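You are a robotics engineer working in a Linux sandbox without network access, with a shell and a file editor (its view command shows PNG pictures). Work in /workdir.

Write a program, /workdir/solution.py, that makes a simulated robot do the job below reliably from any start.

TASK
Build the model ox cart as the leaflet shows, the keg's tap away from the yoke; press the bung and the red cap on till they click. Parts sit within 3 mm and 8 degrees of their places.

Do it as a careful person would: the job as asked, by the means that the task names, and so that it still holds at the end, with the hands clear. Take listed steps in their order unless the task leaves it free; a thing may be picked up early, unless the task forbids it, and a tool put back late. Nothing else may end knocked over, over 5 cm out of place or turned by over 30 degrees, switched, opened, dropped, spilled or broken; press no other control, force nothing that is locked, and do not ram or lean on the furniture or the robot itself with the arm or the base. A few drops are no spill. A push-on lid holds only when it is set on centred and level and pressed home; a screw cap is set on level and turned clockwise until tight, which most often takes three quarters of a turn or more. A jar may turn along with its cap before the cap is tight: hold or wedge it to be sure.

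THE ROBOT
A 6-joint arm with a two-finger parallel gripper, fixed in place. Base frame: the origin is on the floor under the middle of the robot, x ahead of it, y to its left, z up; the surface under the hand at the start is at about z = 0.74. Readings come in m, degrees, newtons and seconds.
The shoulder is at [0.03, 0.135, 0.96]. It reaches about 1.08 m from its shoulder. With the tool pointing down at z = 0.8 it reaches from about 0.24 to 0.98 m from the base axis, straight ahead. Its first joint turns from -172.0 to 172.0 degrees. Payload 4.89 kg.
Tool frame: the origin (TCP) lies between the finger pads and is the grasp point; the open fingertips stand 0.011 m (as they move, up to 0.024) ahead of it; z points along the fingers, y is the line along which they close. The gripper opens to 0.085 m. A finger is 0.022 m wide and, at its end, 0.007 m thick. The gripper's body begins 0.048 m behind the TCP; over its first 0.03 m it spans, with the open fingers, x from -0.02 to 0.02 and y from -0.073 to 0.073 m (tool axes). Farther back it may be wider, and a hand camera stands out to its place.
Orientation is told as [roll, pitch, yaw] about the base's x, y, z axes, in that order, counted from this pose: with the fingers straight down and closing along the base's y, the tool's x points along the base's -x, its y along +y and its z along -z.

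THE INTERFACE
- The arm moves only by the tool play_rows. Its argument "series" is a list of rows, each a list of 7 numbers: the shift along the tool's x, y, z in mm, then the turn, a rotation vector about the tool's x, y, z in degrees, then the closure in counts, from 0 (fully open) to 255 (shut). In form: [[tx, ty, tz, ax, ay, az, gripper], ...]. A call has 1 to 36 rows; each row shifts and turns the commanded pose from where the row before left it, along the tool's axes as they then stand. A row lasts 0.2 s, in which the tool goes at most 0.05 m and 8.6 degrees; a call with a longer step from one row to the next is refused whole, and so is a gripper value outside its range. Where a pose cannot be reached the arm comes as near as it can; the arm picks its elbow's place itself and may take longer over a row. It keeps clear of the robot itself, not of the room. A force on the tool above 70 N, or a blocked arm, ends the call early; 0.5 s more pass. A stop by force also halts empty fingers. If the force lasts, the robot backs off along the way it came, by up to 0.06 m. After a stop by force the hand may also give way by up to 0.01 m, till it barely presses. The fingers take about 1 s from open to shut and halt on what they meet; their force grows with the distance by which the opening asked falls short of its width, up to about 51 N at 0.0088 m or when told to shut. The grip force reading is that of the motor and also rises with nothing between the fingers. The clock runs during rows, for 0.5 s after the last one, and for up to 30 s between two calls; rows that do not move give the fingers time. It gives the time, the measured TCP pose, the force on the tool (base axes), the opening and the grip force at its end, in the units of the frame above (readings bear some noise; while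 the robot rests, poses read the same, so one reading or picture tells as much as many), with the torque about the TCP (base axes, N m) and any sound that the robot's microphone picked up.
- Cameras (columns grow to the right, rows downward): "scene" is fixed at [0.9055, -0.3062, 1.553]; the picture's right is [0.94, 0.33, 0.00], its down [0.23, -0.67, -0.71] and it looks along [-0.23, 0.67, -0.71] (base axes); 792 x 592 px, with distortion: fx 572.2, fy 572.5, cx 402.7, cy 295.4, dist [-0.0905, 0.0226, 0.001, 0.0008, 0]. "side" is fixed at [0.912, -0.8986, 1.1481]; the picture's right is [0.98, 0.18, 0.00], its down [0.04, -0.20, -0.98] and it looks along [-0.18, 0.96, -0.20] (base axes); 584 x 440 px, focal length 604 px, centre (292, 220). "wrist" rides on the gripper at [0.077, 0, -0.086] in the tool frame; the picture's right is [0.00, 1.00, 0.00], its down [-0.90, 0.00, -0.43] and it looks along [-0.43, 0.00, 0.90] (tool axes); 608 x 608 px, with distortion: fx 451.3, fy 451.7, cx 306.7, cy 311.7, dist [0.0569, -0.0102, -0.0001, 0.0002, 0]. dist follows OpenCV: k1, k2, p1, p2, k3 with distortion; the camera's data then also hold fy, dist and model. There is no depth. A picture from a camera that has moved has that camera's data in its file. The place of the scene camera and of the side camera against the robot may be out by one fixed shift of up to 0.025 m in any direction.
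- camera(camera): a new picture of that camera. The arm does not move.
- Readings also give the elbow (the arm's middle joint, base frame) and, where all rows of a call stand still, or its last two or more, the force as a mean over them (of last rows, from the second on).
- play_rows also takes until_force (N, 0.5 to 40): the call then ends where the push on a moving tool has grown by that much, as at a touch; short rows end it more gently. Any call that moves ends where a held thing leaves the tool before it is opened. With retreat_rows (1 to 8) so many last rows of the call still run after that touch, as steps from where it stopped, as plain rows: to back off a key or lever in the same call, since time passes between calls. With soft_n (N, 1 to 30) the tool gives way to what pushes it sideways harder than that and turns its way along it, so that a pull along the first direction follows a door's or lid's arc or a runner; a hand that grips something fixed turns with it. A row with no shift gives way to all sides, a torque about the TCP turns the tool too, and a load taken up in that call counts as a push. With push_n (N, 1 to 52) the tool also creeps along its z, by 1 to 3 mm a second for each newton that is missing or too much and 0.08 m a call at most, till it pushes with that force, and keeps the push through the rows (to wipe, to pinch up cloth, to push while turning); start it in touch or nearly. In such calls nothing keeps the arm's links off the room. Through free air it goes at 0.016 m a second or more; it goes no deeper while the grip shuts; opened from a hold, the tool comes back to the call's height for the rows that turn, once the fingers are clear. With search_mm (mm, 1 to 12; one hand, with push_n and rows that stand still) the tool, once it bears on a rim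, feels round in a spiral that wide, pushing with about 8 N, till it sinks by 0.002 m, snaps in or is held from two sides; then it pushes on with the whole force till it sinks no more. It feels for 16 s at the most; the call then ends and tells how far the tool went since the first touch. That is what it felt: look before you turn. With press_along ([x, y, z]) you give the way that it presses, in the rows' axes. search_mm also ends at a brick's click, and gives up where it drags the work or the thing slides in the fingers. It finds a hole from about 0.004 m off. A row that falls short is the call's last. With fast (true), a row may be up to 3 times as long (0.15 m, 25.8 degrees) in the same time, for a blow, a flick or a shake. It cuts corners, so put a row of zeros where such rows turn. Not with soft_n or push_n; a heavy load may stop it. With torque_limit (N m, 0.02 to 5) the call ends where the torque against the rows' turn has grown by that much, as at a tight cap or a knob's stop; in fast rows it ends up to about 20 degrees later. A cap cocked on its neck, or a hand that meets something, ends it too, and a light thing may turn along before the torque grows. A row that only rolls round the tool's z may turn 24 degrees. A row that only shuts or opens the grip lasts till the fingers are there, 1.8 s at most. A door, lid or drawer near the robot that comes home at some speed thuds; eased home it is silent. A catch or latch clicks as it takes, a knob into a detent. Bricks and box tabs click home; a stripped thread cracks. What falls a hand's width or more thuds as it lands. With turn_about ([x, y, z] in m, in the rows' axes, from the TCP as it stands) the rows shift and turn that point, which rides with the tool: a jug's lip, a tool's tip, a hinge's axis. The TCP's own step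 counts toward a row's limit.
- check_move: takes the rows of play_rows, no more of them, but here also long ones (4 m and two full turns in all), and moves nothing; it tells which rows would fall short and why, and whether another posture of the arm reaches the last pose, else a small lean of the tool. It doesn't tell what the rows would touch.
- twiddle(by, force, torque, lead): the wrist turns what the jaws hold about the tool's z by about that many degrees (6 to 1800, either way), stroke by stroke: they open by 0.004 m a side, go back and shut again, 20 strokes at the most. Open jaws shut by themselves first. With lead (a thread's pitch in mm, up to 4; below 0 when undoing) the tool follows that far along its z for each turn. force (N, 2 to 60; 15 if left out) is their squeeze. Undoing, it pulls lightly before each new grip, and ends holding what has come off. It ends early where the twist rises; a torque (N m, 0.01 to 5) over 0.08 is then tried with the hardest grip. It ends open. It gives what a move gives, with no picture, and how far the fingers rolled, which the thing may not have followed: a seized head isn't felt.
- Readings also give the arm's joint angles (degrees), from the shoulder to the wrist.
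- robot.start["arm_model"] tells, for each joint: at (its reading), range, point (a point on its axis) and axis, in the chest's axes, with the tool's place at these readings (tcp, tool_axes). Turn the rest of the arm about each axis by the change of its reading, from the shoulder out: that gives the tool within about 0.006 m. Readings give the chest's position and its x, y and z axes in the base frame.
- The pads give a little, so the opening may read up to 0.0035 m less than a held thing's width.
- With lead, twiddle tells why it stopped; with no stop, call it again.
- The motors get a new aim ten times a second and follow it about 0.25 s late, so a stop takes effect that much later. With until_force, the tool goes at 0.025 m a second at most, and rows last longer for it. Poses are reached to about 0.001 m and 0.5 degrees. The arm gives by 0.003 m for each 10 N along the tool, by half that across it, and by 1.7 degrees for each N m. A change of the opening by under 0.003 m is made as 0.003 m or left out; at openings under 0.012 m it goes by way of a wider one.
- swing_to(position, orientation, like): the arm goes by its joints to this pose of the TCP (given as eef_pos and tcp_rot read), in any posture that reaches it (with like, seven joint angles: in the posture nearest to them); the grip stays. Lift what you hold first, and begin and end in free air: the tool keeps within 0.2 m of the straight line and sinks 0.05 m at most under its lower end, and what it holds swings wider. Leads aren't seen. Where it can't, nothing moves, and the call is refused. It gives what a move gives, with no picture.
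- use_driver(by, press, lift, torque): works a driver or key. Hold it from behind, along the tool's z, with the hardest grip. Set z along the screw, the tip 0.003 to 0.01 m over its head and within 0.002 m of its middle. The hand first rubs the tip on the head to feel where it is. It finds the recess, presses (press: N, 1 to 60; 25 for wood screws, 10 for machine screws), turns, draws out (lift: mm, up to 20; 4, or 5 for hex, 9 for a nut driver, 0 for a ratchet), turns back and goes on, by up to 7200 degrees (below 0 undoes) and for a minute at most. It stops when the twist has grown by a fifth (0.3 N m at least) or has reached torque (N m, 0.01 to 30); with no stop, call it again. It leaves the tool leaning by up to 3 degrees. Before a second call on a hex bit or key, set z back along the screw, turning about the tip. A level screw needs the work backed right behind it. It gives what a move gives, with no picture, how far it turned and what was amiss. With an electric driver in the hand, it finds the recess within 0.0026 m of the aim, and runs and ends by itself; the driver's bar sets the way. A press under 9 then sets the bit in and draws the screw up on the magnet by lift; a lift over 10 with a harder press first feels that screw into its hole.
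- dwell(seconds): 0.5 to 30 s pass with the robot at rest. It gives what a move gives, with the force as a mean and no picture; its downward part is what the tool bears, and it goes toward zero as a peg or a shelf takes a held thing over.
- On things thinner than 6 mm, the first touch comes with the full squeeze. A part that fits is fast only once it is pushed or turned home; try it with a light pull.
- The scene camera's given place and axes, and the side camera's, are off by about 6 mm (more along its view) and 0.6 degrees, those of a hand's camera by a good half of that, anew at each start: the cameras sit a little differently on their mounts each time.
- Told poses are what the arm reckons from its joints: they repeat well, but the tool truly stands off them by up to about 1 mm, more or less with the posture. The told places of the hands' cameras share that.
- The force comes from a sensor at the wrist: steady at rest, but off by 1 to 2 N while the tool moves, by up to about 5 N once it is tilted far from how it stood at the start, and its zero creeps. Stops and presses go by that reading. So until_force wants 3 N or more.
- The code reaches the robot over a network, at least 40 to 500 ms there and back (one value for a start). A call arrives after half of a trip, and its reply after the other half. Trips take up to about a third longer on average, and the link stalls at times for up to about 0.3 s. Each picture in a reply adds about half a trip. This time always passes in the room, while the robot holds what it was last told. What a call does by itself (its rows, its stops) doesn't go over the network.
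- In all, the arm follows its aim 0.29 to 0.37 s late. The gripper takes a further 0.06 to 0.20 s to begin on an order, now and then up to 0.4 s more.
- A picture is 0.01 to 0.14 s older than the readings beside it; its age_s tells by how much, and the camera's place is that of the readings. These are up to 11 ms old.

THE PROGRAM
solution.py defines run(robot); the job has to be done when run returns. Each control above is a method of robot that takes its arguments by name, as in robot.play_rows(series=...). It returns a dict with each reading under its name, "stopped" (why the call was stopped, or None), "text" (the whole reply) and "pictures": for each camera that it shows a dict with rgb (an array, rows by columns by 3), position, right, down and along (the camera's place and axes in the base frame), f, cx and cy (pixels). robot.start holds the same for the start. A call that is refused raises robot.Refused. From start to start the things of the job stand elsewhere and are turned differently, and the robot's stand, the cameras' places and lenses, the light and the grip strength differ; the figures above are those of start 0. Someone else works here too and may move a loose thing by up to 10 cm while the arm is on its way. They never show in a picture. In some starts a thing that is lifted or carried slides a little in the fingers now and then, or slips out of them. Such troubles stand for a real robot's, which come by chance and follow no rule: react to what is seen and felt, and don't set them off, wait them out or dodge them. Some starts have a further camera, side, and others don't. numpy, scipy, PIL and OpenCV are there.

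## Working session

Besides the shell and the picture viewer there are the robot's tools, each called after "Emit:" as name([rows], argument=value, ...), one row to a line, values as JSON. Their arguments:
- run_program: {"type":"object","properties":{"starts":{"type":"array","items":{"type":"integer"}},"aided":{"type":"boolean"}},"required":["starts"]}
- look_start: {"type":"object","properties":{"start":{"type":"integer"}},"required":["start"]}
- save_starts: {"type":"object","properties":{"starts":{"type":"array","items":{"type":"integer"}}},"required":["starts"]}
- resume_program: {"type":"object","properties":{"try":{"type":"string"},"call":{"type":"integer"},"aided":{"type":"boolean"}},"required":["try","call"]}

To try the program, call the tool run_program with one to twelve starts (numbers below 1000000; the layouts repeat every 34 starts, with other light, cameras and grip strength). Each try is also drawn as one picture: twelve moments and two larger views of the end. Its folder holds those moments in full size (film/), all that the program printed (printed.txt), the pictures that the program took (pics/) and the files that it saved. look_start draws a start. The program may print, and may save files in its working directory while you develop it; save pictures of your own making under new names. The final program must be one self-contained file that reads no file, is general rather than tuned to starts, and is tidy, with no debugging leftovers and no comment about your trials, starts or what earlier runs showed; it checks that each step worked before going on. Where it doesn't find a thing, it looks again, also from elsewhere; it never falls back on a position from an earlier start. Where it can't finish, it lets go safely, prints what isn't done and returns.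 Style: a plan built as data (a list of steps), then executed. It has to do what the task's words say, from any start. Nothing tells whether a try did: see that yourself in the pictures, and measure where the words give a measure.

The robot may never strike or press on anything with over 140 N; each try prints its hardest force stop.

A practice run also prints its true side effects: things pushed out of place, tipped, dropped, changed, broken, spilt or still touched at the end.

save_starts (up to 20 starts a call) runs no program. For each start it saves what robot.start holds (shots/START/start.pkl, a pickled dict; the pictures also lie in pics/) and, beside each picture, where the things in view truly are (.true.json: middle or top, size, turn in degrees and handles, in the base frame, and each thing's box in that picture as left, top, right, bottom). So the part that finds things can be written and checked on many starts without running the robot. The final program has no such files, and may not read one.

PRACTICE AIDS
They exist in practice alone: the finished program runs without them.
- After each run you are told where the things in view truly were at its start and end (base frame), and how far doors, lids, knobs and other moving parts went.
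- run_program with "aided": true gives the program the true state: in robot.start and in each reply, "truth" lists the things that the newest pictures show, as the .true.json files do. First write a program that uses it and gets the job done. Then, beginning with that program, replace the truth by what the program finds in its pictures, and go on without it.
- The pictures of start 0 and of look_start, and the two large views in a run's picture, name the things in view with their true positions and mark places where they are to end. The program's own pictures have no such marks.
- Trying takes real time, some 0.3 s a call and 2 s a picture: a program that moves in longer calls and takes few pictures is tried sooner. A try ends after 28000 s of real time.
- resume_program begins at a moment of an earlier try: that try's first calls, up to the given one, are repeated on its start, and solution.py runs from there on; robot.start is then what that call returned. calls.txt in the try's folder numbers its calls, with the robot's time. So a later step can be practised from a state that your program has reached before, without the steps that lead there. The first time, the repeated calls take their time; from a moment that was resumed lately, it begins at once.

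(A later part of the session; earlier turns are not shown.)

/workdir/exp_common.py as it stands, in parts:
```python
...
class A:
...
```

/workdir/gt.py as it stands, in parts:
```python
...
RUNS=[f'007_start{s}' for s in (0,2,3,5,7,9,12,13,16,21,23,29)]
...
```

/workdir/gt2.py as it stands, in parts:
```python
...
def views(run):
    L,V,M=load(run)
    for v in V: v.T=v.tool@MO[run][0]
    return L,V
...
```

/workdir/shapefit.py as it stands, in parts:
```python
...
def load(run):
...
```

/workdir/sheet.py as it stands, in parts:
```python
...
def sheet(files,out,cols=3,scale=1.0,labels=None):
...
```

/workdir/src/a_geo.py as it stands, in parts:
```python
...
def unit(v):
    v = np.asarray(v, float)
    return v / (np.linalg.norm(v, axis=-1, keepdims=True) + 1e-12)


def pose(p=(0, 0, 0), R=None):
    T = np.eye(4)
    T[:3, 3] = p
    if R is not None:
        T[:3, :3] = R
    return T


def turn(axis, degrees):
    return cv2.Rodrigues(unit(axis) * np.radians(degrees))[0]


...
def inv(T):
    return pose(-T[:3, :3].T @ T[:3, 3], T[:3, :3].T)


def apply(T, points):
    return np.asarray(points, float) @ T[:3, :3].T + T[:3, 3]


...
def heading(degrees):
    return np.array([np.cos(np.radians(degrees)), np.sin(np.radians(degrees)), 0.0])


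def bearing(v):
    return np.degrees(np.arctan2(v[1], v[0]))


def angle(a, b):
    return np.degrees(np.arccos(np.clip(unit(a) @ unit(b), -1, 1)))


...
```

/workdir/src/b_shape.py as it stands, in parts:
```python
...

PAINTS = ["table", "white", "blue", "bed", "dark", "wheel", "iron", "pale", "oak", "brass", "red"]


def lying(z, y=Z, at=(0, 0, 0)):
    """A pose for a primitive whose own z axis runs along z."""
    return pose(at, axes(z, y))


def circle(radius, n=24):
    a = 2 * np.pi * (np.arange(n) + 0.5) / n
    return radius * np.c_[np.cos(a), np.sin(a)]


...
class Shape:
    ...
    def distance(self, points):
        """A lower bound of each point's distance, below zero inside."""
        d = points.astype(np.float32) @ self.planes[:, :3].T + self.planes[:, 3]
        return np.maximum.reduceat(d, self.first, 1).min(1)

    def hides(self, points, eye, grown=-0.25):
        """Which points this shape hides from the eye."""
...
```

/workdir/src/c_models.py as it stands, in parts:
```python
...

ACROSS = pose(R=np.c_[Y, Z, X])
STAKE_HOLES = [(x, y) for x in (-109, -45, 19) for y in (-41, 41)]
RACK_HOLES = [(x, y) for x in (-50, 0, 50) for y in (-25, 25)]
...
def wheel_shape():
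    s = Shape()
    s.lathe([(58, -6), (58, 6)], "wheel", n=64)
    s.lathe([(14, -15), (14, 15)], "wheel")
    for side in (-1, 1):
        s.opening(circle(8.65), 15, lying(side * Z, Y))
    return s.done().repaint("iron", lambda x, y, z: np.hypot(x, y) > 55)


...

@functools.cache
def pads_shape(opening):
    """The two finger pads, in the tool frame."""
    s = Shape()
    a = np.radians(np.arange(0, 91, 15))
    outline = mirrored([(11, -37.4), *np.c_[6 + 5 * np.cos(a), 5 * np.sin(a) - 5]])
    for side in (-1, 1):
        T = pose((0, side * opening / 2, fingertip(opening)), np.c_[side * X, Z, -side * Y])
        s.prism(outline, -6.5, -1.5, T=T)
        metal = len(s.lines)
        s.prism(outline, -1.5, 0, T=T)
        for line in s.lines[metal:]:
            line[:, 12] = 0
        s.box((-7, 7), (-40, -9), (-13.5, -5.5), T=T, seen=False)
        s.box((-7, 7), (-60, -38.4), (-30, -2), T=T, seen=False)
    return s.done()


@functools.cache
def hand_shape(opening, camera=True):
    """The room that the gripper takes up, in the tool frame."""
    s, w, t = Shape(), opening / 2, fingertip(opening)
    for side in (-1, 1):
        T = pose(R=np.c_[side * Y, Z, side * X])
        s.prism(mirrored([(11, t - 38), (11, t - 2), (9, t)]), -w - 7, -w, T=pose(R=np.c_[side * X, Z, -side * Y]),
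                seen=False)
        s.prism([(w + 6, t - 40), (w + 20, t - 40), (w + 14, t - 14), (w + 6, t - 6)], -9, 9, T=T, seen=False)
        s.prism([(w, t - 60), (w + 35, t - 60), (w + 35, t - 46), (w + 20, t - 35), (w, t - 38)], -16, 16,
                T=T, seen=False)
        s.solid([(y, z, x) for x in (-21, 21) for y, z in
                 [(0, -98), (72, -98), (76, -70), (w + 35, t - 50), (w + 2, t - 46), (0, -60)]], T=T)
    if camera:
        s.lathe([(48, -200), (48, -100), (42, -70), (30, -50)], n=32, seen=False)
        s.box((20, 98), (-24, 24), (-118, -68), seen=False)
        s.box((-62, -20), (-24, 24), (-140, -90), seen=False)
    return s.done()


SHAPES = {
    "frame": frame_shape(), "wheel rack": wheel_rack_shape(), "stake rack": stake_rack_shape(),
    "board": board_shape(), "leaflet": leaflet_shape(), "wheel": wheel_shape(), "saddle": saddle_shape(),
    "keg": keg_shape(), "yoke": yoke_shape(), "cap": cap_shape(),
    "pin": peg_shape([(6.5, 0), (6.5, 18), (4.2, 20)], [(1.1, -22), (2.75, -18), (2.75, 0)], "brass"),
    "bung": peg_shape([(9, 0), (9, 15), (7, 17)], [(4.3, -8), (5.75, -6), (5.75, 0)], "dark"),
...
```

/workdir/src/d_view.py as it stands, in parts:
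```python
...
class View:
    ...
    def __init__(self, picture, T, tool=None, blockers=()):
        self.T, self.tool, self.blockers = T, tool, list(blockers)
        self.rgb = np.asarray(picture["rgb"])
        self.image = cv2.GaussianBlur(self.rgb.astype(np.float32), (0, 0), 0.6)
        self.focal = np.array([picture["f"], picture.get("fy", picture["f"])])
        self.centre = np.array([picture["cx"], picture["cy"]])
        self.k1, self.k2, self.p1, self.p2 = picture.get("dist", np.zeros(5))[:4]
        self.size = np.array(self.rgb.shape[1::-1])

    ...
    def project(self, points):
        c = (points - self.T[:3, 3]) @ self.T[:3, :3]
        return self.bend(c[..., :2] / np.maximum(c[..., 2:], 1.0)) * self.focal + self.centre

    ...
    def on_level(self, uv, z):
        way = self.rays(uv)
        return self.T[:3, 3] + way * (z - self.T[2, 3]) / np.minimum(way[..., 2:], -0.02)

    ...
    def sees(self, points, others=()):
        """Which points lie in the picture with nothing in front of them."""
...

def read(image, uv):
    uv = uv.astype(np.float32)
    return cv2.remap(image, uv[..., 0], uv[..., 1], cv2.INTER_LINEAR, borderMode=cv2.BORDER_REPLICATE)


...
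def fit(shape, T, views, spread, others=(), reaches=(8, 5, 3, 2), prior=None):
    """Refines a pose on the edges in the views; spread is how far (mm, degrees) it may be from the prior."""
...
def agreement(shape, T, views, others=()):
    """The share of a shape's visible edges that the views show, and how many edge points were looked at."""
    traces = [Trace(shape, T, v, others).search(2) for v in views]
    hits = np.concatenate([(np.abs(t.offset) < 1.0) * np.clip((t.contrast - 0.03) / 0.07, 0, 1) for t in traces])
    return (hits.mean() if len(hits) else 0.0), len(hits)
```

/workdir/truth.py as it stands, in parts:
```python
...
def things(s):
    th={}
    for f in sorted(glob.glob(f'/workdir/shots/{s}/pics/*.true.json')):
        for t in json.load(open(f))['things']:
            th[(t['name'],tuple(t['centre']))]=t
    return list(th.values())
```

View /workdir/v/a.png

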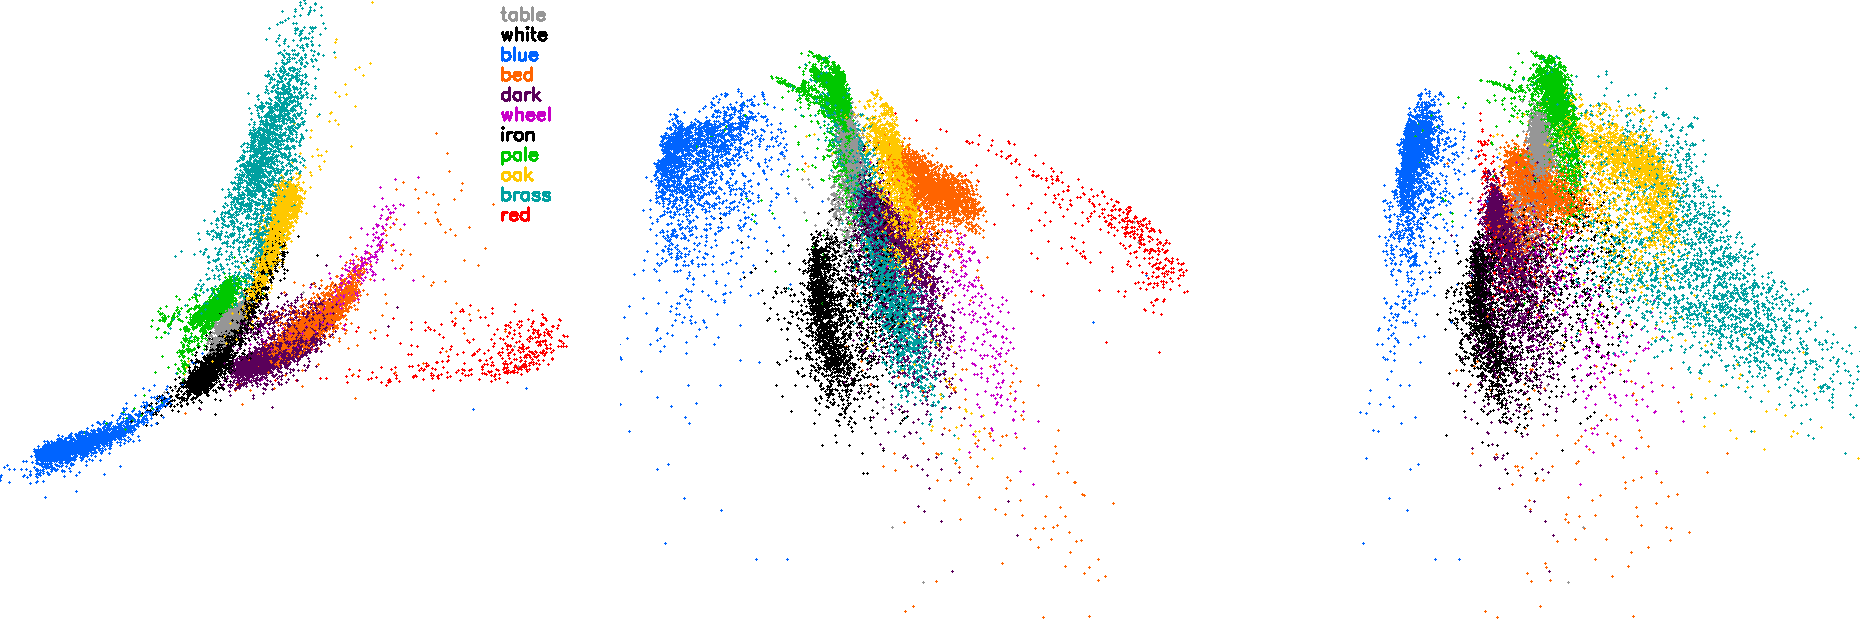

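```bash
cd /workdir && cat > t6.py <<'E'
from gt2 import *
S=pickle.load(open('v/colours.pkl','rb'))
old=["table","white","blue","bed","dark","wheel","iron","pale","oak","brass","red"]
def tint(rgb):
    c=np.log(rgb+6.0); return np.stack([c[...,0]-c[...,1],c[...,1]-c[...,2],c.mean(-1)],-1)
def tabletint(V):
    t=tint(np.concatenate([v.image[::8,::8].reshape(-1,3) for v in V])); m=np.median(t,0)
    for _ in range(12):
        w=np.exp(-0.5*(((t-m)/[.03,.03,.3])**2).sum(1)); m=w@t/w.sum()
    return m
F={p:[] for p in old}
for run,R in S.items():
    L,V=views(run); m=tabletint(V[:11]); f=tint(R[:,4:])-m
    print(run[9:],np.median(f[R[:,0]==0],0),end=' ')
    for k,p in enumerate(old):
        q=f[R[:,0]==k]
        if len(q): F['dark' if p=='wheel' else p].append(q[np.random.permutation(len(q))[:300 if p=='wheel' else 1000]])
    # white: bright neutral pixels low in the outer views
    t=tint(np.concatenate([v.image[500::4,150:450:4].reshape(-1,3) for v in V[6:8]]))-m
    F['white'].append(t[(t[:,1]<-0.09)&(t[:,0]<-0.08)&(t[:,2]>-0.7)][:2000])
print()
for p in old:
    if not F[p]: continue
    x=np.concatenate(F[p]); mu=np.median(x,0); C=np.cov(x.T)
    for _ in range(20):
        d=np.einsum('ij,jk,ik->i',x-mu,np.linalg.inv(C),x-mu); w=(8+3)/(8+d); mu=w@x/w.sum(); C=((x-mu).T*w)@(x-mu)/len(x)
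    sd=np.sqrt(np.diag(C)); r=C/np.outer(sd,sd)
    print(f'    "{p}": (({mu[0]:.2f}, {mu[1]:.2f}, {mu[2]:.2f}), ({sd[0]:.3f}, {sd[1]:.3f}, {sd[2]:.2f}), ({r[0,1]:.1f}, {r[0,2]:.1f}, {r[1,2]:.1f})),')
E
python t6.py
```

```text
0 [-0.01 -0.01  0.01] 2 [-0.   -0.    0.01] 3 [ 0.09  0.08 -0.06] 5 [-0.    0.    0.07] 7 [-0.   -0.   -0.06] 9 [-0. -0. -0.] 12 [-0.   -0.    0.03] 13 [-0. -0. -0.] 16 [-0.   -0.01  0.01] 21 [-0.   -0.01 -0.  ] 23 [-0.   -0.    0.01] 29 [-0.   -0.01 -0.01] 
    "table": ((0.00, -0.00, -0.01), (0.025, 0.025, 0.14), (0.8, -0.2, 0.1)),
    "white": ((-0.14, -0.18, 0.23), (0.016, 0.019, 0.22), (0.8, -0.1, -0.1)),
    "blue": ((-0.46, -0.38, -0.07), (0.083, 0.038, 0.21), (0.8, 0.2, 0.2)),
    "bed": ((0.26, -0.00, -0.23), (0.070, 0.060, 0.16), (0.9, -0.4, -0.2)),
    "dark": ((0.14, -0.09, -0.57), (0.078, 0.060, 0.26), (0.8, -0.6, -0.4)),
    "iron": ((-0.04, -0.11, -0.89), (0.069, 0.099, 0.25), (0.9, -0.1, 0.0)),
    "pale": ((-0.04, 0.05, 0.25), (0.042, 0.043, 0.16), (0.8, -0.5, -0.4)),
    "oak": ((0.14, 0.28, -0.15), (0.042, 0.093, 0.21), (0.8, -0.5, -0.4)),
    "brass": ((0.11, 0.48, -0.65), (0.069, 0.185, 0.37), (0.7, -0.8, -0.7)),
    "red": ((0.80, -0.11, -0.45), (0.149, 0.051, 0.21), (0.4, -0.8, -0.5)),
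```

```bash
cd /workdir && python - <<'E'
s=open('src/b_shape.py').read()
s=s.replace('''PAINTS = ["table", "white", "blue", "bed", "dark", "wheel", "iron", "pale", "oak", "brass", "red"]
''','''# Each paint's tint against the table's: the means, spreads and correlations of log R/G, log G/B and log brightness.
TINTS = {
    "table": ((0.00, 0.00, -0.05), (0.025, 0.025, 0.22), (0.7, -0.2, 0.0)),
    "white": ((-0.14, -0.18, 0.1), (0.025, 0.03, 0.35), (0.7, -0.1, -0.1)),
    "blue": ((-0.45, -0.37, -0.1), (0.09, 0.045, 0.3), (0.8, 0.2, 0.2)),
    "bed": ((0.26, 0.00, -0.23), (0.07, 0.06, 0.22), (0.85, -0.4, -0.2)),
    "dark": ((0.15, -0.08, -0.6), (0.08, 0.06, 0.3), (0.8, -0.6, -0.4)),
    "iron": ((-0.04, -0.11, -0.89), (0.07, 0.09, 0.3), (0.85, -0.1, 0.0)),
    "pale": ((-0.04, 0.06, 0.2), (0.042, 0.045, 0.22), (0.8, -0.5, -0.4)),
    "oak": ((0.14, 0.28, -0.15), (0.042, 0.093, 0.25), (0.8, -0.5, -0.4)),
    "brass": ((0.11, 0.48, -0.65), (0.07, 0.185, 0.4), (0.7, -0.75, -0.7)),
    "red": ((0.8, -0.11, -0.45), (0.15, 0.055, 0.25), (0.4, -0.75, -0.5)),
}
PAINTS = list(TINTS)
''')
open('src/b_shape.py','w').write(s)
s=open('src/c_models.py').read()
s=s.replace('(58, 6)], "wheel"','(58, 6)], "dark"').replace('(14, 15)], "wheel"','(14, 15)], "bed"')
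s=s.replace('ACROSS = pose','TABLE = 740.0\nACROSS = pose')
s+='''

def resting(kind, *turns):
    """Poses in which a thing lies on level ground, with its middle over the origin."""
    shape = SHAPES[kind]
    return [pose(-R @ shape.middle * (1, 1, 0) - (shape.corners @ R[2]).min() * Z, R) for R in turns]


UPRIGHT, ON_SIDE = np.eye(3), turn(Y, 90)
RESTS = {kind: resting(kind, *turns) for kind, turns in {
    "frame": [UPRIGHT], "wheel rack": [UPRIGHT], "stake rack": [UPRIGHT], "board": [UPRIGHT], "leaflet": [UPRIGHT],
    "wheel": [UPRIGHT, ON_SIDE], "pin": [ON_SIDE], "bung": [ON_SIDE, UPRIGHT, turn(Y, 180)], "stake": [ON_SIDE],
    "cap": [UPRIGHT, ON_SIDE], "saddle": [UPRIGHT, ON_SIDE, turn(Y, 180)], "yoke": [UPRIGHT, ON_SIDE, turn(Y, 180)],
    "keg": [turn(X, roll) for roll in np.arange(0, 360, 22.5)]}.items()}

# Where the racks hold things upright.
SEATS = {
    "wheel": [("wheel rack", lying(Y, at=(0, y, 65))) for y in (-38, 38)],
    "stake": [("stake rack", pose((x, y, 28))) for x, y in RACK_HOLES],
    "pin": [("stake rack", pose((110, y, 28))) for y in (-25, 25)],
    "saddle": [("board", pose((x, -48, 18))) for x in (-185, -135)],
    "bung": [("board", pose((-60, 50, 18)))],
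    "yoke": [("board", pose((0, 0, 52)))],
}
'''
open('src/c_models.py','w').write(s)
s=open('src/d_view.py').read()
s=s.replace('''        self.focal = np''','''        self.code = (self.image.astype(np.int32) >> 2) @ np.array([4096, 64, 1], np.int32)
        self.focal = np''')
s=s.replace('''

def read(image''','''
    def covered(self, things, paints=None):
        """A mask of the pixels that the things' solids cover, or only their solids of some paints."""
        mask = np.zeros(self.code.shape, np.uint8)
        for shape, T in things:
            for solid, paint in zip(shape.solids, shape.paints):
                points = apply(T, solid)
                if (paints is None or paint in paints) and ((points - self.T[:3, 3]) @ self.T[:3, 2]).min() > 5:
                    cv2.fillConvexPoly(mask, cv2.convexHull(self.project(points).clip(-9e3, 9e3).astype(np.int32)), 1)
        return cv2.dilate(mask, np.ones((5, 5), np.uint8)) > 0


def read(image''')
open('src/d_view.py','w').write(s)
E
cat > src/e_find.py <<'E'


# ---------------------------------------------------------------- finding things

def tint(rgb):
    c = np.log(rgb + 6.0)
    return np.stack([c[..., 0] - c[..., 1], c[..., 1] - c[..., 2], c.mean(-1)], -1)


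def palette_from(views):
    """For each pixel code, the chance of each paint. The commonest colour at table height is the table's."""
    tints = []
    for view in views:
        uv = np.mgrid[4:view.size[0]:8, 4:view.size[1]:8].reshape(2, -1).T
        reach = np.linalg.norm(view.on_level(uv, TABLE)[:, :2], axis=1)
        uv = uv[(reach > 550) & (reach < 900)]
        tints.append(tint(view.image[uv[:, 1], uv[:, 0]]))
    tints = np.concatenate(tints)
    table = np.median(tints, 0)
    for _ in range(12):
        weight = np.exp(-0.5 * (((tints - table) / (0.03, 0.03, 0.3)) ** 2).sum(1))
        table = weight @ tints / weight.sum()
    colours = tint(np.mgrid[2:256:4, 2:256:4, 2:256:4].reshape(3, -1).T) - table
    chances = []
    for paint, (mean, spread, (a, b, c)) in TINTS.items():
        C = np.outer(spread, spread) * np.array([[1, a, b], [a, 1, c], [b, c, 1]])
        far = (((colours - mean) @ np.linalg.inv(C)) * (colours - mean)).sum(1)
        chances.append((2 if paint == "table" else 1) * (1 + far / 8) ** -5.5 / np.sqrt(np.linalg.det(C)))
    chances = np.array(chances, np.float32).T
    return chances / (chances.sum(1, keepdims=True) + 0.3)


def lookup(view, image, points):
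    """The image's values where the points fall, and which of them fall inside it."""
    uv = view.project(points)
    inside = view.inside(uv, 1)
    uv = np.where(inside[..., None], uv + 0.5, 0).astype(np.int32)
    return image[uv[..., 1], uv[..., 0]], inside


def paint_match(shape, T, views, others, palette):
    """How well the colours in the views fit a shape's paints."""
    points, normals = apply(T, shape.dots + 0.5 * shape.normals), shape.normals @ T[:3, :3].T
    found = [[]]
    for view in views:
        use = (unit(view.T[:3, 3] - points) * normals).sum(1) > 0.4
        use[use] = view.sees(points[use], [(shape, T), *others])
        found.append(palette[lookup(view, view.code, points[use])[0], shape.paint[use]])
    found = np.concatenate(found)
    return found.mean() if len(found) else 0.0


def merit(shape, T, views, others, palette):
    """From 0 to 1: how surely the views show this shape at this pose."""
    share, count = agreement(shape, T, views, others)
    return share * min(1.0, 0.3 + 1.4 * paint_match(shape, T, views, others, palette)) * count / (count + 8)


def stencil(shape, rest):
    """Painted points on top of a resting shape, with their paints, and points just outside its outline."""
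    dots = apply(rest, shape.dots)
    top = np.flatnonzero((shape.normals @ rest[2, :3] > 0.5)
                         & ~shape.hides(shape.dots + 0.5 * shape.normals, apply(inv(rest), 1e4 * Z)))
    top = top[np.linspace(0, len(top) - 1, min(len(top), 40)).astype(int)]
    corners = apply(rest, shape.corners)
    ways = np.array([heading(a) for a in range(0, 360, 18)])
    halo = corners[(corners @ ways.T - 0.01 * corners[:, 2:]).argmax(0)] + ways * (3 + shape.radius / 12)
    halo = np.r_[halo[::2], (halo[::2] + halo[1::2]) / 2, (halo[::2] + np.roll(halo[1::2], 1, 0)) / 2]
    return dots[top], shape.paint[top], halo


def footholds(xy, fixtures):
    """The level places at these points where something could lie: on the table or on top of a fixture."""
    found = []
    for level in (0, 7, 14.6, 18, 28, 104):
        points = np.c_[xy, np.full(len(xy), TABLE + level)]
        below, above = (np.min([np.ones(len(xy))] + [s.distance(apply(inv(T), points + dz * Z)) for s, T in fixtures], 0)
                        for dz in (-0.5, 1.5))
        found.append(points[((below < 0) | (level == 0)) & (above > 0)])
    return np.concatenate(found)


def guesses(kind, views, others, fixtures, palette, centre, span):
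    """Rough poses within span of a centre at which the views show a thing's paints, unexplained by other things."""
    shape = SHAPES[kind]
    cell = max(3.0, shape.radius / 12)
    ticks = np.arange(-span, span + cell, cell)
    grid = np.stack(np.meshgrid(ticks, ticks), -1).reshape(-1, 2)
    grid = grid[np.linalg.norm(grid, axis=1) <= span + cell] + centre[:2]
    main = np.bincount(shape.paint).argmax()
    paints = [PAINTS[p] for p in np.unique(shape.paint)]
    layers = [(v, np.where(v.covered(v.blockers), -1, np.where(v.covered(others, paints), 4095, v.code))) for v in views]

    def chance(points, paint):
        total, count = np.zeros(points.shape[:-1], np.float32), np.zeros(points.shape[:-1], np.float32)
        for view, codes in layers:
            near = view.inside(view.project(points[:, 0]), -1.5 * shape.radius)
            code, inside = lookup(view, codes, points[near])
            inside &= code >= 0
            total[near] += palette[code, paint] * inside
            count[near] += inside
        return total / (count + 0.3)

    def rate(places, yaws, rest):
        dots, paint, halo = stencil(shape, rest)
        turned = [(dots @ turn(Z, yaw).T, halo @ turn(Z, yaw).T) for yaw in yaws]
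        return np.array([chance(places[:, None] + d, paint).mean(1) - 0.5 * chance(places[:, None] + h, main).mean(1)
                         for d, h in turned])

    places = footholds(grid, fixtures)
    found = []
    for rest in RESTS[kind][::8] if kind == "keg" else RESTS[kind]:
        dots, paint, _ = stencil(shape, rest)
        key = np.linalg.norm(dots[:, :2], axis=1).argsort()[:3]
        hint = chance(places[:, None] + dots[key] * Z, paint[key]).max(1)
        likely = places[np.argsort(-hint)[:min(800, (hint > 0.15).sum())]]
        yaws = np.arange(0, 360, 12.0)
        rates = rate(likely, yaws, rest)
        for _ in range(5):
            if not rates.size or rates.max() < 0.08:
                break
            i, j = np.unravel_index(rates.argmax(), rates.shape)
            close = np.linalg.norm(likely - likely[j], axis=1) < 0.4 * shape.radius
            rates[np.ix_(np.abs((yaws - yaws[i] + 180) % 360 - 180) < (50 if kind != "cap" else 181), close)] = -1
            fine = likely[j] + cell / 3 * np.array([(x, y, 0) for x in range(-3, 4) for y in range(-3, 4)])
            turns = yaws[i] + np.arange(-9, 10, 3)
            finer = rate(fine, turns, rest)
            i, j = np.unravel_index(finer.argmax(), finer.shape)
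            found.append((finer.max(), pose(fine[j], turn(Z, turns[i])) @ rest))
    found.sort(key=lambda f: -f[0])
    return [T for value, T in found[:8] if value > 0.4 * found[0][0]]
E
cat > t7.py <<'E'
from gt2 import *
import time
GT=pickle.load(open('v/gt.pkl','rb'))
def sym(k,A,B):
    d=np.linalg.norm(apply(A,SHAPES[k].middle)-apply(B,SHAPES[k].middle)); i={'keg':0}.get(k,2)
    a=angle(A[:3,i],B[:3,i]); a=min(a,180-a) if k=='wheel' else a
    if k in('frame','board','stake rack','wheel rack','saddle','yoke'):
        b=angle(A[:3,1],B[:3,1]); a=max(a,min(b,180-b) if k in('wheel rack','saddle','yoke') else b)
    return d,a
for run in RUNS if len(sys.argv)<2 else [f'007_start{a}' for a in sys.argv[1:]]:
    L,V=views(run); V=V[:11]
    for v in V: v.blockers=[(hand_shape(85,False),v.tool)]
    pal=palette_from(V); W=[]; msg=run[9:]+': '; t0=time.time()
    for k in ('frame','board','stake rack','wheel rack','leaflet','leaflet','seats','keg','saddle','saddle','pin','pin','bung','cap'):
        if k=='seats':
            W+=[(a,T) for a,T in GT[run] if a in('wheel','stake','yoke')]; continue
        S=SHAPES[k]; oth=[(SHAPES[a],T) for a,T in W]; fx=[(SHAPES[a],T) for a,T in W[:4]] if len(W)>=6 else []
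        gs=guesses(k,V,oth,fx,pal,np.array([560,560,0]),620); r=[]
        for g in gs:
            vs=[v for v in V if v.inside(v.project(apply(g,S.middle)),-0.5*S.radius)]
            T=fit(S,g,vs,(10,10,1,.1,.1,6) if len(W)<6 else (4,4,3,8,8,10),oth,(12,8,5,3,2) if S.radius>50 else (5,3,2)); r.append((merit(S,T,vs,oth,pal),T))
        if not r: msg+=f'{k} NONE; '; continue
        i=int(np.argmax([x[0] for x in r])); m,T=r[i]; W.append((k,T))
        e=[sym(k,T,U) for a,U in GT[run] if a==k]
        wrong=[x[0] for x in r if not any(sym(k,x[1],U)[0]<10 for a,U in GT[run]+[(k,T)] if a==k)]
        e=min(e) if e else None
        msg+=f'{k} {m:.2f}/{max(wrong,default=0):.2f}'+(f'#{i}' if i else '')+('' if e and e[0]<2 and e[1]<5 else f' ERR{np.round(e)}' if e else f' @{T[:2,3].round()}' + (f'{bearing(T[:3,1]):.0f}' if k=='leaflet' else ''))+'; '
    print(msg,round(time.time()-t0))
E
time python t7.py 0 3 9 5
```

```text
0: frame 0.84/0.07; board 0.35/0.18#4 ERR[66. 90.]; stake rack 0.83/0.45#1; wheel rack 0.17/0.16#1 ERR[652.   9.]; leaflet 0.06/0.03#1 @[1013.  405.]-157; leaflet 0.03/0.03#3 @[-63. 898.]3; keg 0.94/0.85#1; saddle 0.82/0.00#7; saddle 0.76/0.33#1; pin 0.88/0.50#1; pin 0.86/0.50; bung 0.00/0.00 ERR[209.  91.]; cap 0.92/0.00#1;  38
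3: frame 0.85/0.36; board 0.88/0.09#1; stake rack 0.79/0.53#1 ERR[  0. 180.]; wheel rack 0.54/0.25; leaflet 0.15/0.14#2 @[837. 639.]-139; leaflet 0.07/0.06#3 @[823. -87.]90; keg 0.91/0.80#3; saddle 0.77/0.00#1; saddle 0.74/0.24#1; pin 0.94/0.53; pin 0.86/0.52; bung 0.27/0.21#7 ERR[178.  80.]; cap 0.92/0.00 @[791. 339.];  36
9: frame 0.80/0.33; board 0.86/0.09#1; stake rack 0.85/0.53#2; wheel rack 0.51/0.14; leaflet 0.19/0.14#1 @[970. 502.]-152; leaflet 0.04/0.04#2 @[697. 788.]-153; keg 0.89/0.84; saddle 0.74/0.00#3; saddle 0.73/0.40#1; pin 0.90/0.58#1; pin 0.87/0.58; bung 0.93/0.39; cap 0.91/0.00;  35
5: frame 0.72/0.22; board 0.83/0.35#1; stake rack 0.83/0.49; wheel rack 0.16/0.14#1 ERR[14. 72.]; leaflet 0.11/0.08#4 @[1003.  507.]142; leaflet 0.07/0.06#1 @[1050.  388.]130; keg 0.87/0.81; saddle 0.78/0.33; saddle 0.87/0.26#1; pin 0.88/0.52#1; pin 0.80/0.45; bung 0.24/0.16#1 ERR[387.  80.]; cap 0.92/0.00#4 @[791.  36.];  36
real	2m28.144s
user	3m25.066s
sys	0m6.905s
```

```bash
cd /workdir && cat > t8.py <<'E'
from gt2 import *
COL=np.array([(110,140,170),(255,255,255),(255,130,0),(0,90,220),(90,0,90),(0,0,0),(0,255,0),(0,200,255),(200,200,0),(0,0,255)],float)
ims=[]
for s in sys.argv[1:]:
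    L,V=views(f'007_start{s}'); pal=palette_from(V[:11])
    for i in (1,2,5,6,8): ims.append((pal[V[i].code]@COL).astype('u1'))
sheet(ims,'v/a.png',5,.62)
E
python t8.py 0 3 5
```

```text
(no output)
```

View /workdir/v/a.png

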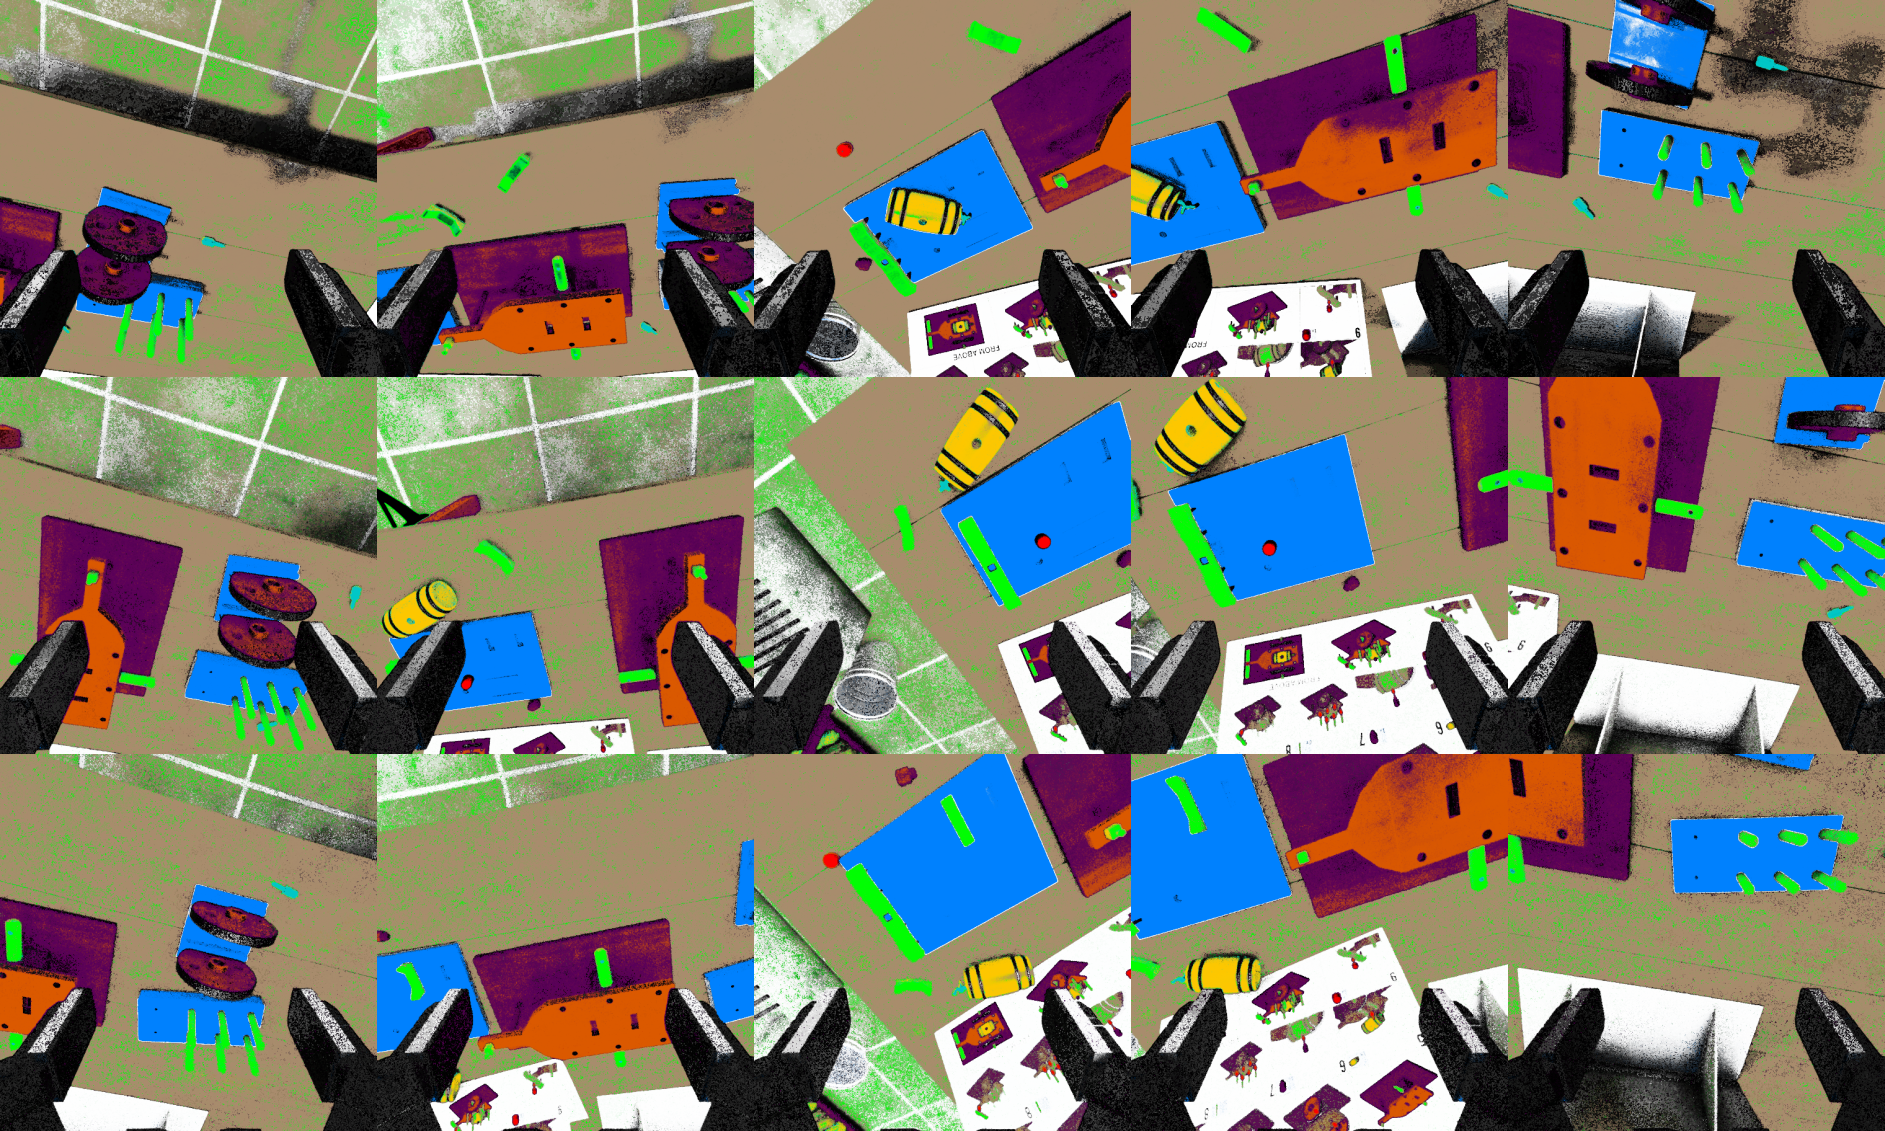

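```bash
cd /workdir && python - <<'E'
s=open('src/e_find.py').read()
s=s[:s.index("def stencil(shape, rest):")]
s=s.replace('''    chances = np.array(chances, np.float32).T
    return chances / (chances.sum(1, keepdims=True) + 0.3)''','''    chances = np.array(chances, np.float32).T
    chances /= chances.sum(1, keepdims=True) + 0.3
    browns = [PAINTS.index("bed"), PAINTS.index("dark")]
    chances[:, browns] += 0.6 * chances[:, browns[::-1]]
    return chances''')
s+='''@functools.cache
def stencils(kind):
    """For each way to rest: its pose, points on top with their paints, and points just outside the outline."""
    shape, found = SHAPES[kind], []
    if kind == "leaflet":
        edge = np.array([(x, y, 0) for x in np.linspace(-205, 205, 13) for y in (8, 20, 35)])
        halo = np.r_[edge[::3] - 18 * Y, [(x, y, 0) for x in (-228, 228) for y in (8, 16, 24)]]
        return [(rest, edge, np.full(len(edge), PAINTS.index("white")), halo)
                for rest in (np.eye(4), pose(190 * Y, turn(Z, 180)))]
    for rest in RESTS[kind][:1] if kind == "keg" else RESTS[kind]:
        top = np.flatnonzero((shape.normals @ rest[2, :3] > 0.5)
                             & ~shape.hides(shape.dots + 0.5 * shape.normals, apply(inv(rest), 1e4 * Z)))
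        top = top[np.linspace(0, len(top) - 1, min(len(top), 36)).astype(int)]
        corners = apply(rest, shape.corners)
        ring = (corners[:, None, :2] + circle(3 + shape.radius / 12, 8)).reshape(-1, 2)
        ring = ring[np.resize(ConvexHull(ring).vertices, len(ConvexHull(ring).vertices) + 1)]
        walked = np.r_[0, np.cumsum(np.linalg.norm(np.diff(ring, axis=0), axis=1))]
        stops = np.linspace(0, walked[-1], 20, endpoint=False)
        halo = np.c_[(*(np.interp(stops, walked, c) for c in ring.T), np.full(20, min(12, corners[:, 2].mean())))]
        found.append((rest, apply(rest, shape.dots[top]), shape.paint[top], halo))
    return found


def footholds(xy, fixtures):
    """The level places at these points where something could lie: on the table or on top of a fixture."""
    found = []
    for level in (0, 7, 14.6, 18, 28, 104):
        points = np.c_[xy, np.full(len(xy), TABLE + level)]
        below, above = (gaps(points + dz * Z, fixtures, 2) for dz in (-1, 2))
        found.append(points[((below < 0) | (level == 0)) & (above > 0)])
    return np.concatenate(found)


def guesses(kind, views, others, fixtures, palette, centre, span):
    """Rough poses within span of a centre at which the views show a thing's paints, unexplained by other things."""
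    shape = SHAPES[kind]
    cell = np.clip(shape.radius / 8, 3, 14)
    ticks = np.arange(-span, span + cell, cell)
    grid = np.stack(np.meshgrid(ticks, ticks), -1).reshape(-1, 2)
    places = footholds(grid[np.linalg.norm(grid, axis=1) <= span + cell] + centre[:2], fixtures)
    paints = [PAINTS[p] for p in np.unique(shape.paint)]
    black = np.int32(0)
    layers = [(v, np.where(v.covered(v.blockers), -1, np.where(v.covered(others, paints), black, v.code)))
              for v in views]

    def chance(points, paint):
        total, count = np.zeros(points.shape[:-1], np.float32), np.zeros(points.shape[:-1], np.float32)
        for view, codes in layers:
            near = view.inside(view.project(points[:, 0]), -shape.radius)
            code, inside = lookup(view, codes, points[near])
            inside &= code >= 0
            total[near] += palette[code, paint] * inside * (code != black)
            count[near] += inside
        return total / (count + 0.3)

    def rate(places, yaws):
        return np.array([chance(places[:, None] + dots @ R.T, paint).mean(1)
                         - 0.7 * chance(places[:, None] + halo @ R.T, main).mean(1)
                         for R in (turn(Z, yaw) for yaw in yaws)])

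    found = []
    for rest, dots, paint, halo in stencils(kind):
        main = np.bincount(paint).argmax()
        inner, outer = np.linalg.norm(halo[:, :2], axis=1).min(), np.linalg.norm(halo[:, :2], axis=1).max()
        height = np.median(dots[paint == main, 2])
        likely = places
        if shape.radius < 40:
            likely = places[chance(places[:, None] + height * Z, main)[:, 0] > 0.12]
        hint = (chance(likely[:, None] + np.c_[circle(0.5 * inner, 8), np.full(8, height)], main).mean(1)
                - chance(likely[:, None] + np.c_[circle(outer, 12), np.full(12, height)], main).mean(1))
        likely = likely[np.argsort(-hint)[:min(1500 if kind == "leaflet" else 250, (hint > 0.05).sum())]]
        yaws = np.arange(0, 360, 12.0)
        rates = rate(likely, yaws)
        for _ in range(5):
            if not rates.size or rates.max() < 0.08:
                break
            i, j = np.unravel_index(rates.argmax(), rates.shape)
            close = np.linalg.norm(likely - likely[j], axis=1) < 0.5 * outer
            rates[np.ix_(np.abs((yaws - yaws[i] + 180) % 360 - 180) < (50 if outer > 1.2 * inner else 181), close)] = -1
            fine = likely[j] + cell / 3 * np.array([(x, y, 0) for x in range(-3, 4) for y in range(-3, 4)])
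            turns = yaws[i] + np.arange(-9, 10, 3)
            finer = rate(fine, turns)
            i, j = np.unravel_index(finer.argmax(), finer.shape)
            found.append((finer.max(), pose(fine[j], turn(Z, turns[i])) @ rest))
    found.sort(key=lambda f: -f[0])
    return [T for value, T in found[:8] if value > 0.5 * found[0][0]]
'''
open('src/e_find.py','w').write(s)
s=open('src/b_shape.py').read()
s+='''

def gaps(points, things, limit):
    """Each point's distance from the nearest of the things, which are (shape, pose) pairs, up to a limit."""
    found = np.full(len(points), float(limit))
    for shape, T in things:
        local = (points - T[:3, 3]) @ T[:3, :3]
        near = np.all((local > shape.lo - limit) & (local < shape.hi + limit), 1)
        if near.any():
            found[near] = np.minimum(found[near], shape.distance(local[near]))
    return found
'''
open('src/b_shape.py','w').write(s)
E
export OMP_NUM_THREADS=1 OPENBLAS_NUM_THREADS=1; python -m cProfile -s tottime t7.py 0 3 5 2>&1 | head -24 | cut -c1-500
```

```text
0: frame 0.84/0.07#1; board 0.89/0.30#1; stake rack 0.83/0.39; wheel rack 0.36/0.11#3 ERR[22.  0.]; leaflet 0.80/0.66 @[765. 771.]45; leaflet 0.66/0.32 @[1029.  392.]31; keg 0.93/0.85#1; saddle 0.83/0.00#2; saddle 0.76/0.36#1; pin 0.88/0.43#1; pin 0.86/0.40; bung 0.35/0.22#1 ERR[211.  90.]; cap 0.92/0.00;  23
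3: frame 0.85/0.25; board 0.61/0.51 ERR[  0. 180.]; stake rack 0.82/0.48#1; wheel rack 0.54/0.37#2; leaflet 0.83/0.71#1 @[ 760. 1048.]-135; leaflet 0.86/0.30 @[866. 493.]42; keg 0.90/0.81#1; saddle 0.74/0.34#5; saddle 0.69/0.35; pin 0.93/0.37; pin 0.86/0.50; bung 0.86/0.23; cap 0.93/0.00#5 @[791. 339.];  24
5: frame 0.72/0.15; board 0.83/0.34#1; stake rack 0.83/0.45; wheel rack 0.48/0.12; leaflet 0.86/0.61#1 @[759. 903.]-135; leaflet 0.48/0.39#3 @[1067.  370.]53; keg 0.78/0.76; saddle 0.77/0.33#2; saddle 0.87/0.20#7; pin 0.88/0.42#1; pin 0.79/0.40; bung 0.93/0.36; cap 0.92/0.00 @[791.  36.];  22
         17848741 function calls (17831031 primitive calls) in 71.204 seconds

   Ordered by: internal time

   ncalls  tottime  percall  cumtime  percall filename:lineno(function)
   229938   13.622    0.000   23.693    0.000 d_view.py:30(project)
   579364    9.556    0.000    9.556    0.000 {method 'reduce' of 'numpy.ufunc' objects}
   230103    8.545    0.000   10.083    0.000 d_view.py:23(bend)
    97268    6.883    0.000   30.054    0.000 e_find.py:36(lookup)
     8751    5.465    0.001   44.427    0.005 e_find.py:107(chance)
   202295    3.303    0.000    9.927    0.000 d_view.py:44(inside)
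      468    2.296    0.005    4.589    0.010 b_shape.py:186(gaps)
    72932    1.893    0.000    7.626    0.000 b_shape.py:158(hides)
    35512    1.207    0.000    1.207    0.000 {method 'reduceat' of 'numpy.ufunc' objects}
    90815    1.167    0.000    3.935    0.000 numeric.py:1556(cross)
   230178    1.160    0.000    1.306    0.000 shape_base.py:380(stack)
   549701    0.966    0.000    1.531    0.000 numeric.py:1420(normalize_axis_tuple)
   209013    0.773    0.000    1.942    0.000 _linalg.py:2623(norm)
   189655    0.758    0.000    0.796    0.000 a_geo.py:45(apply)
     5042    0.709    0.000    2.617    0.001 d_view.py:89(search)
    14331    0.692    0.000    0.692    0.000 {remap}
```

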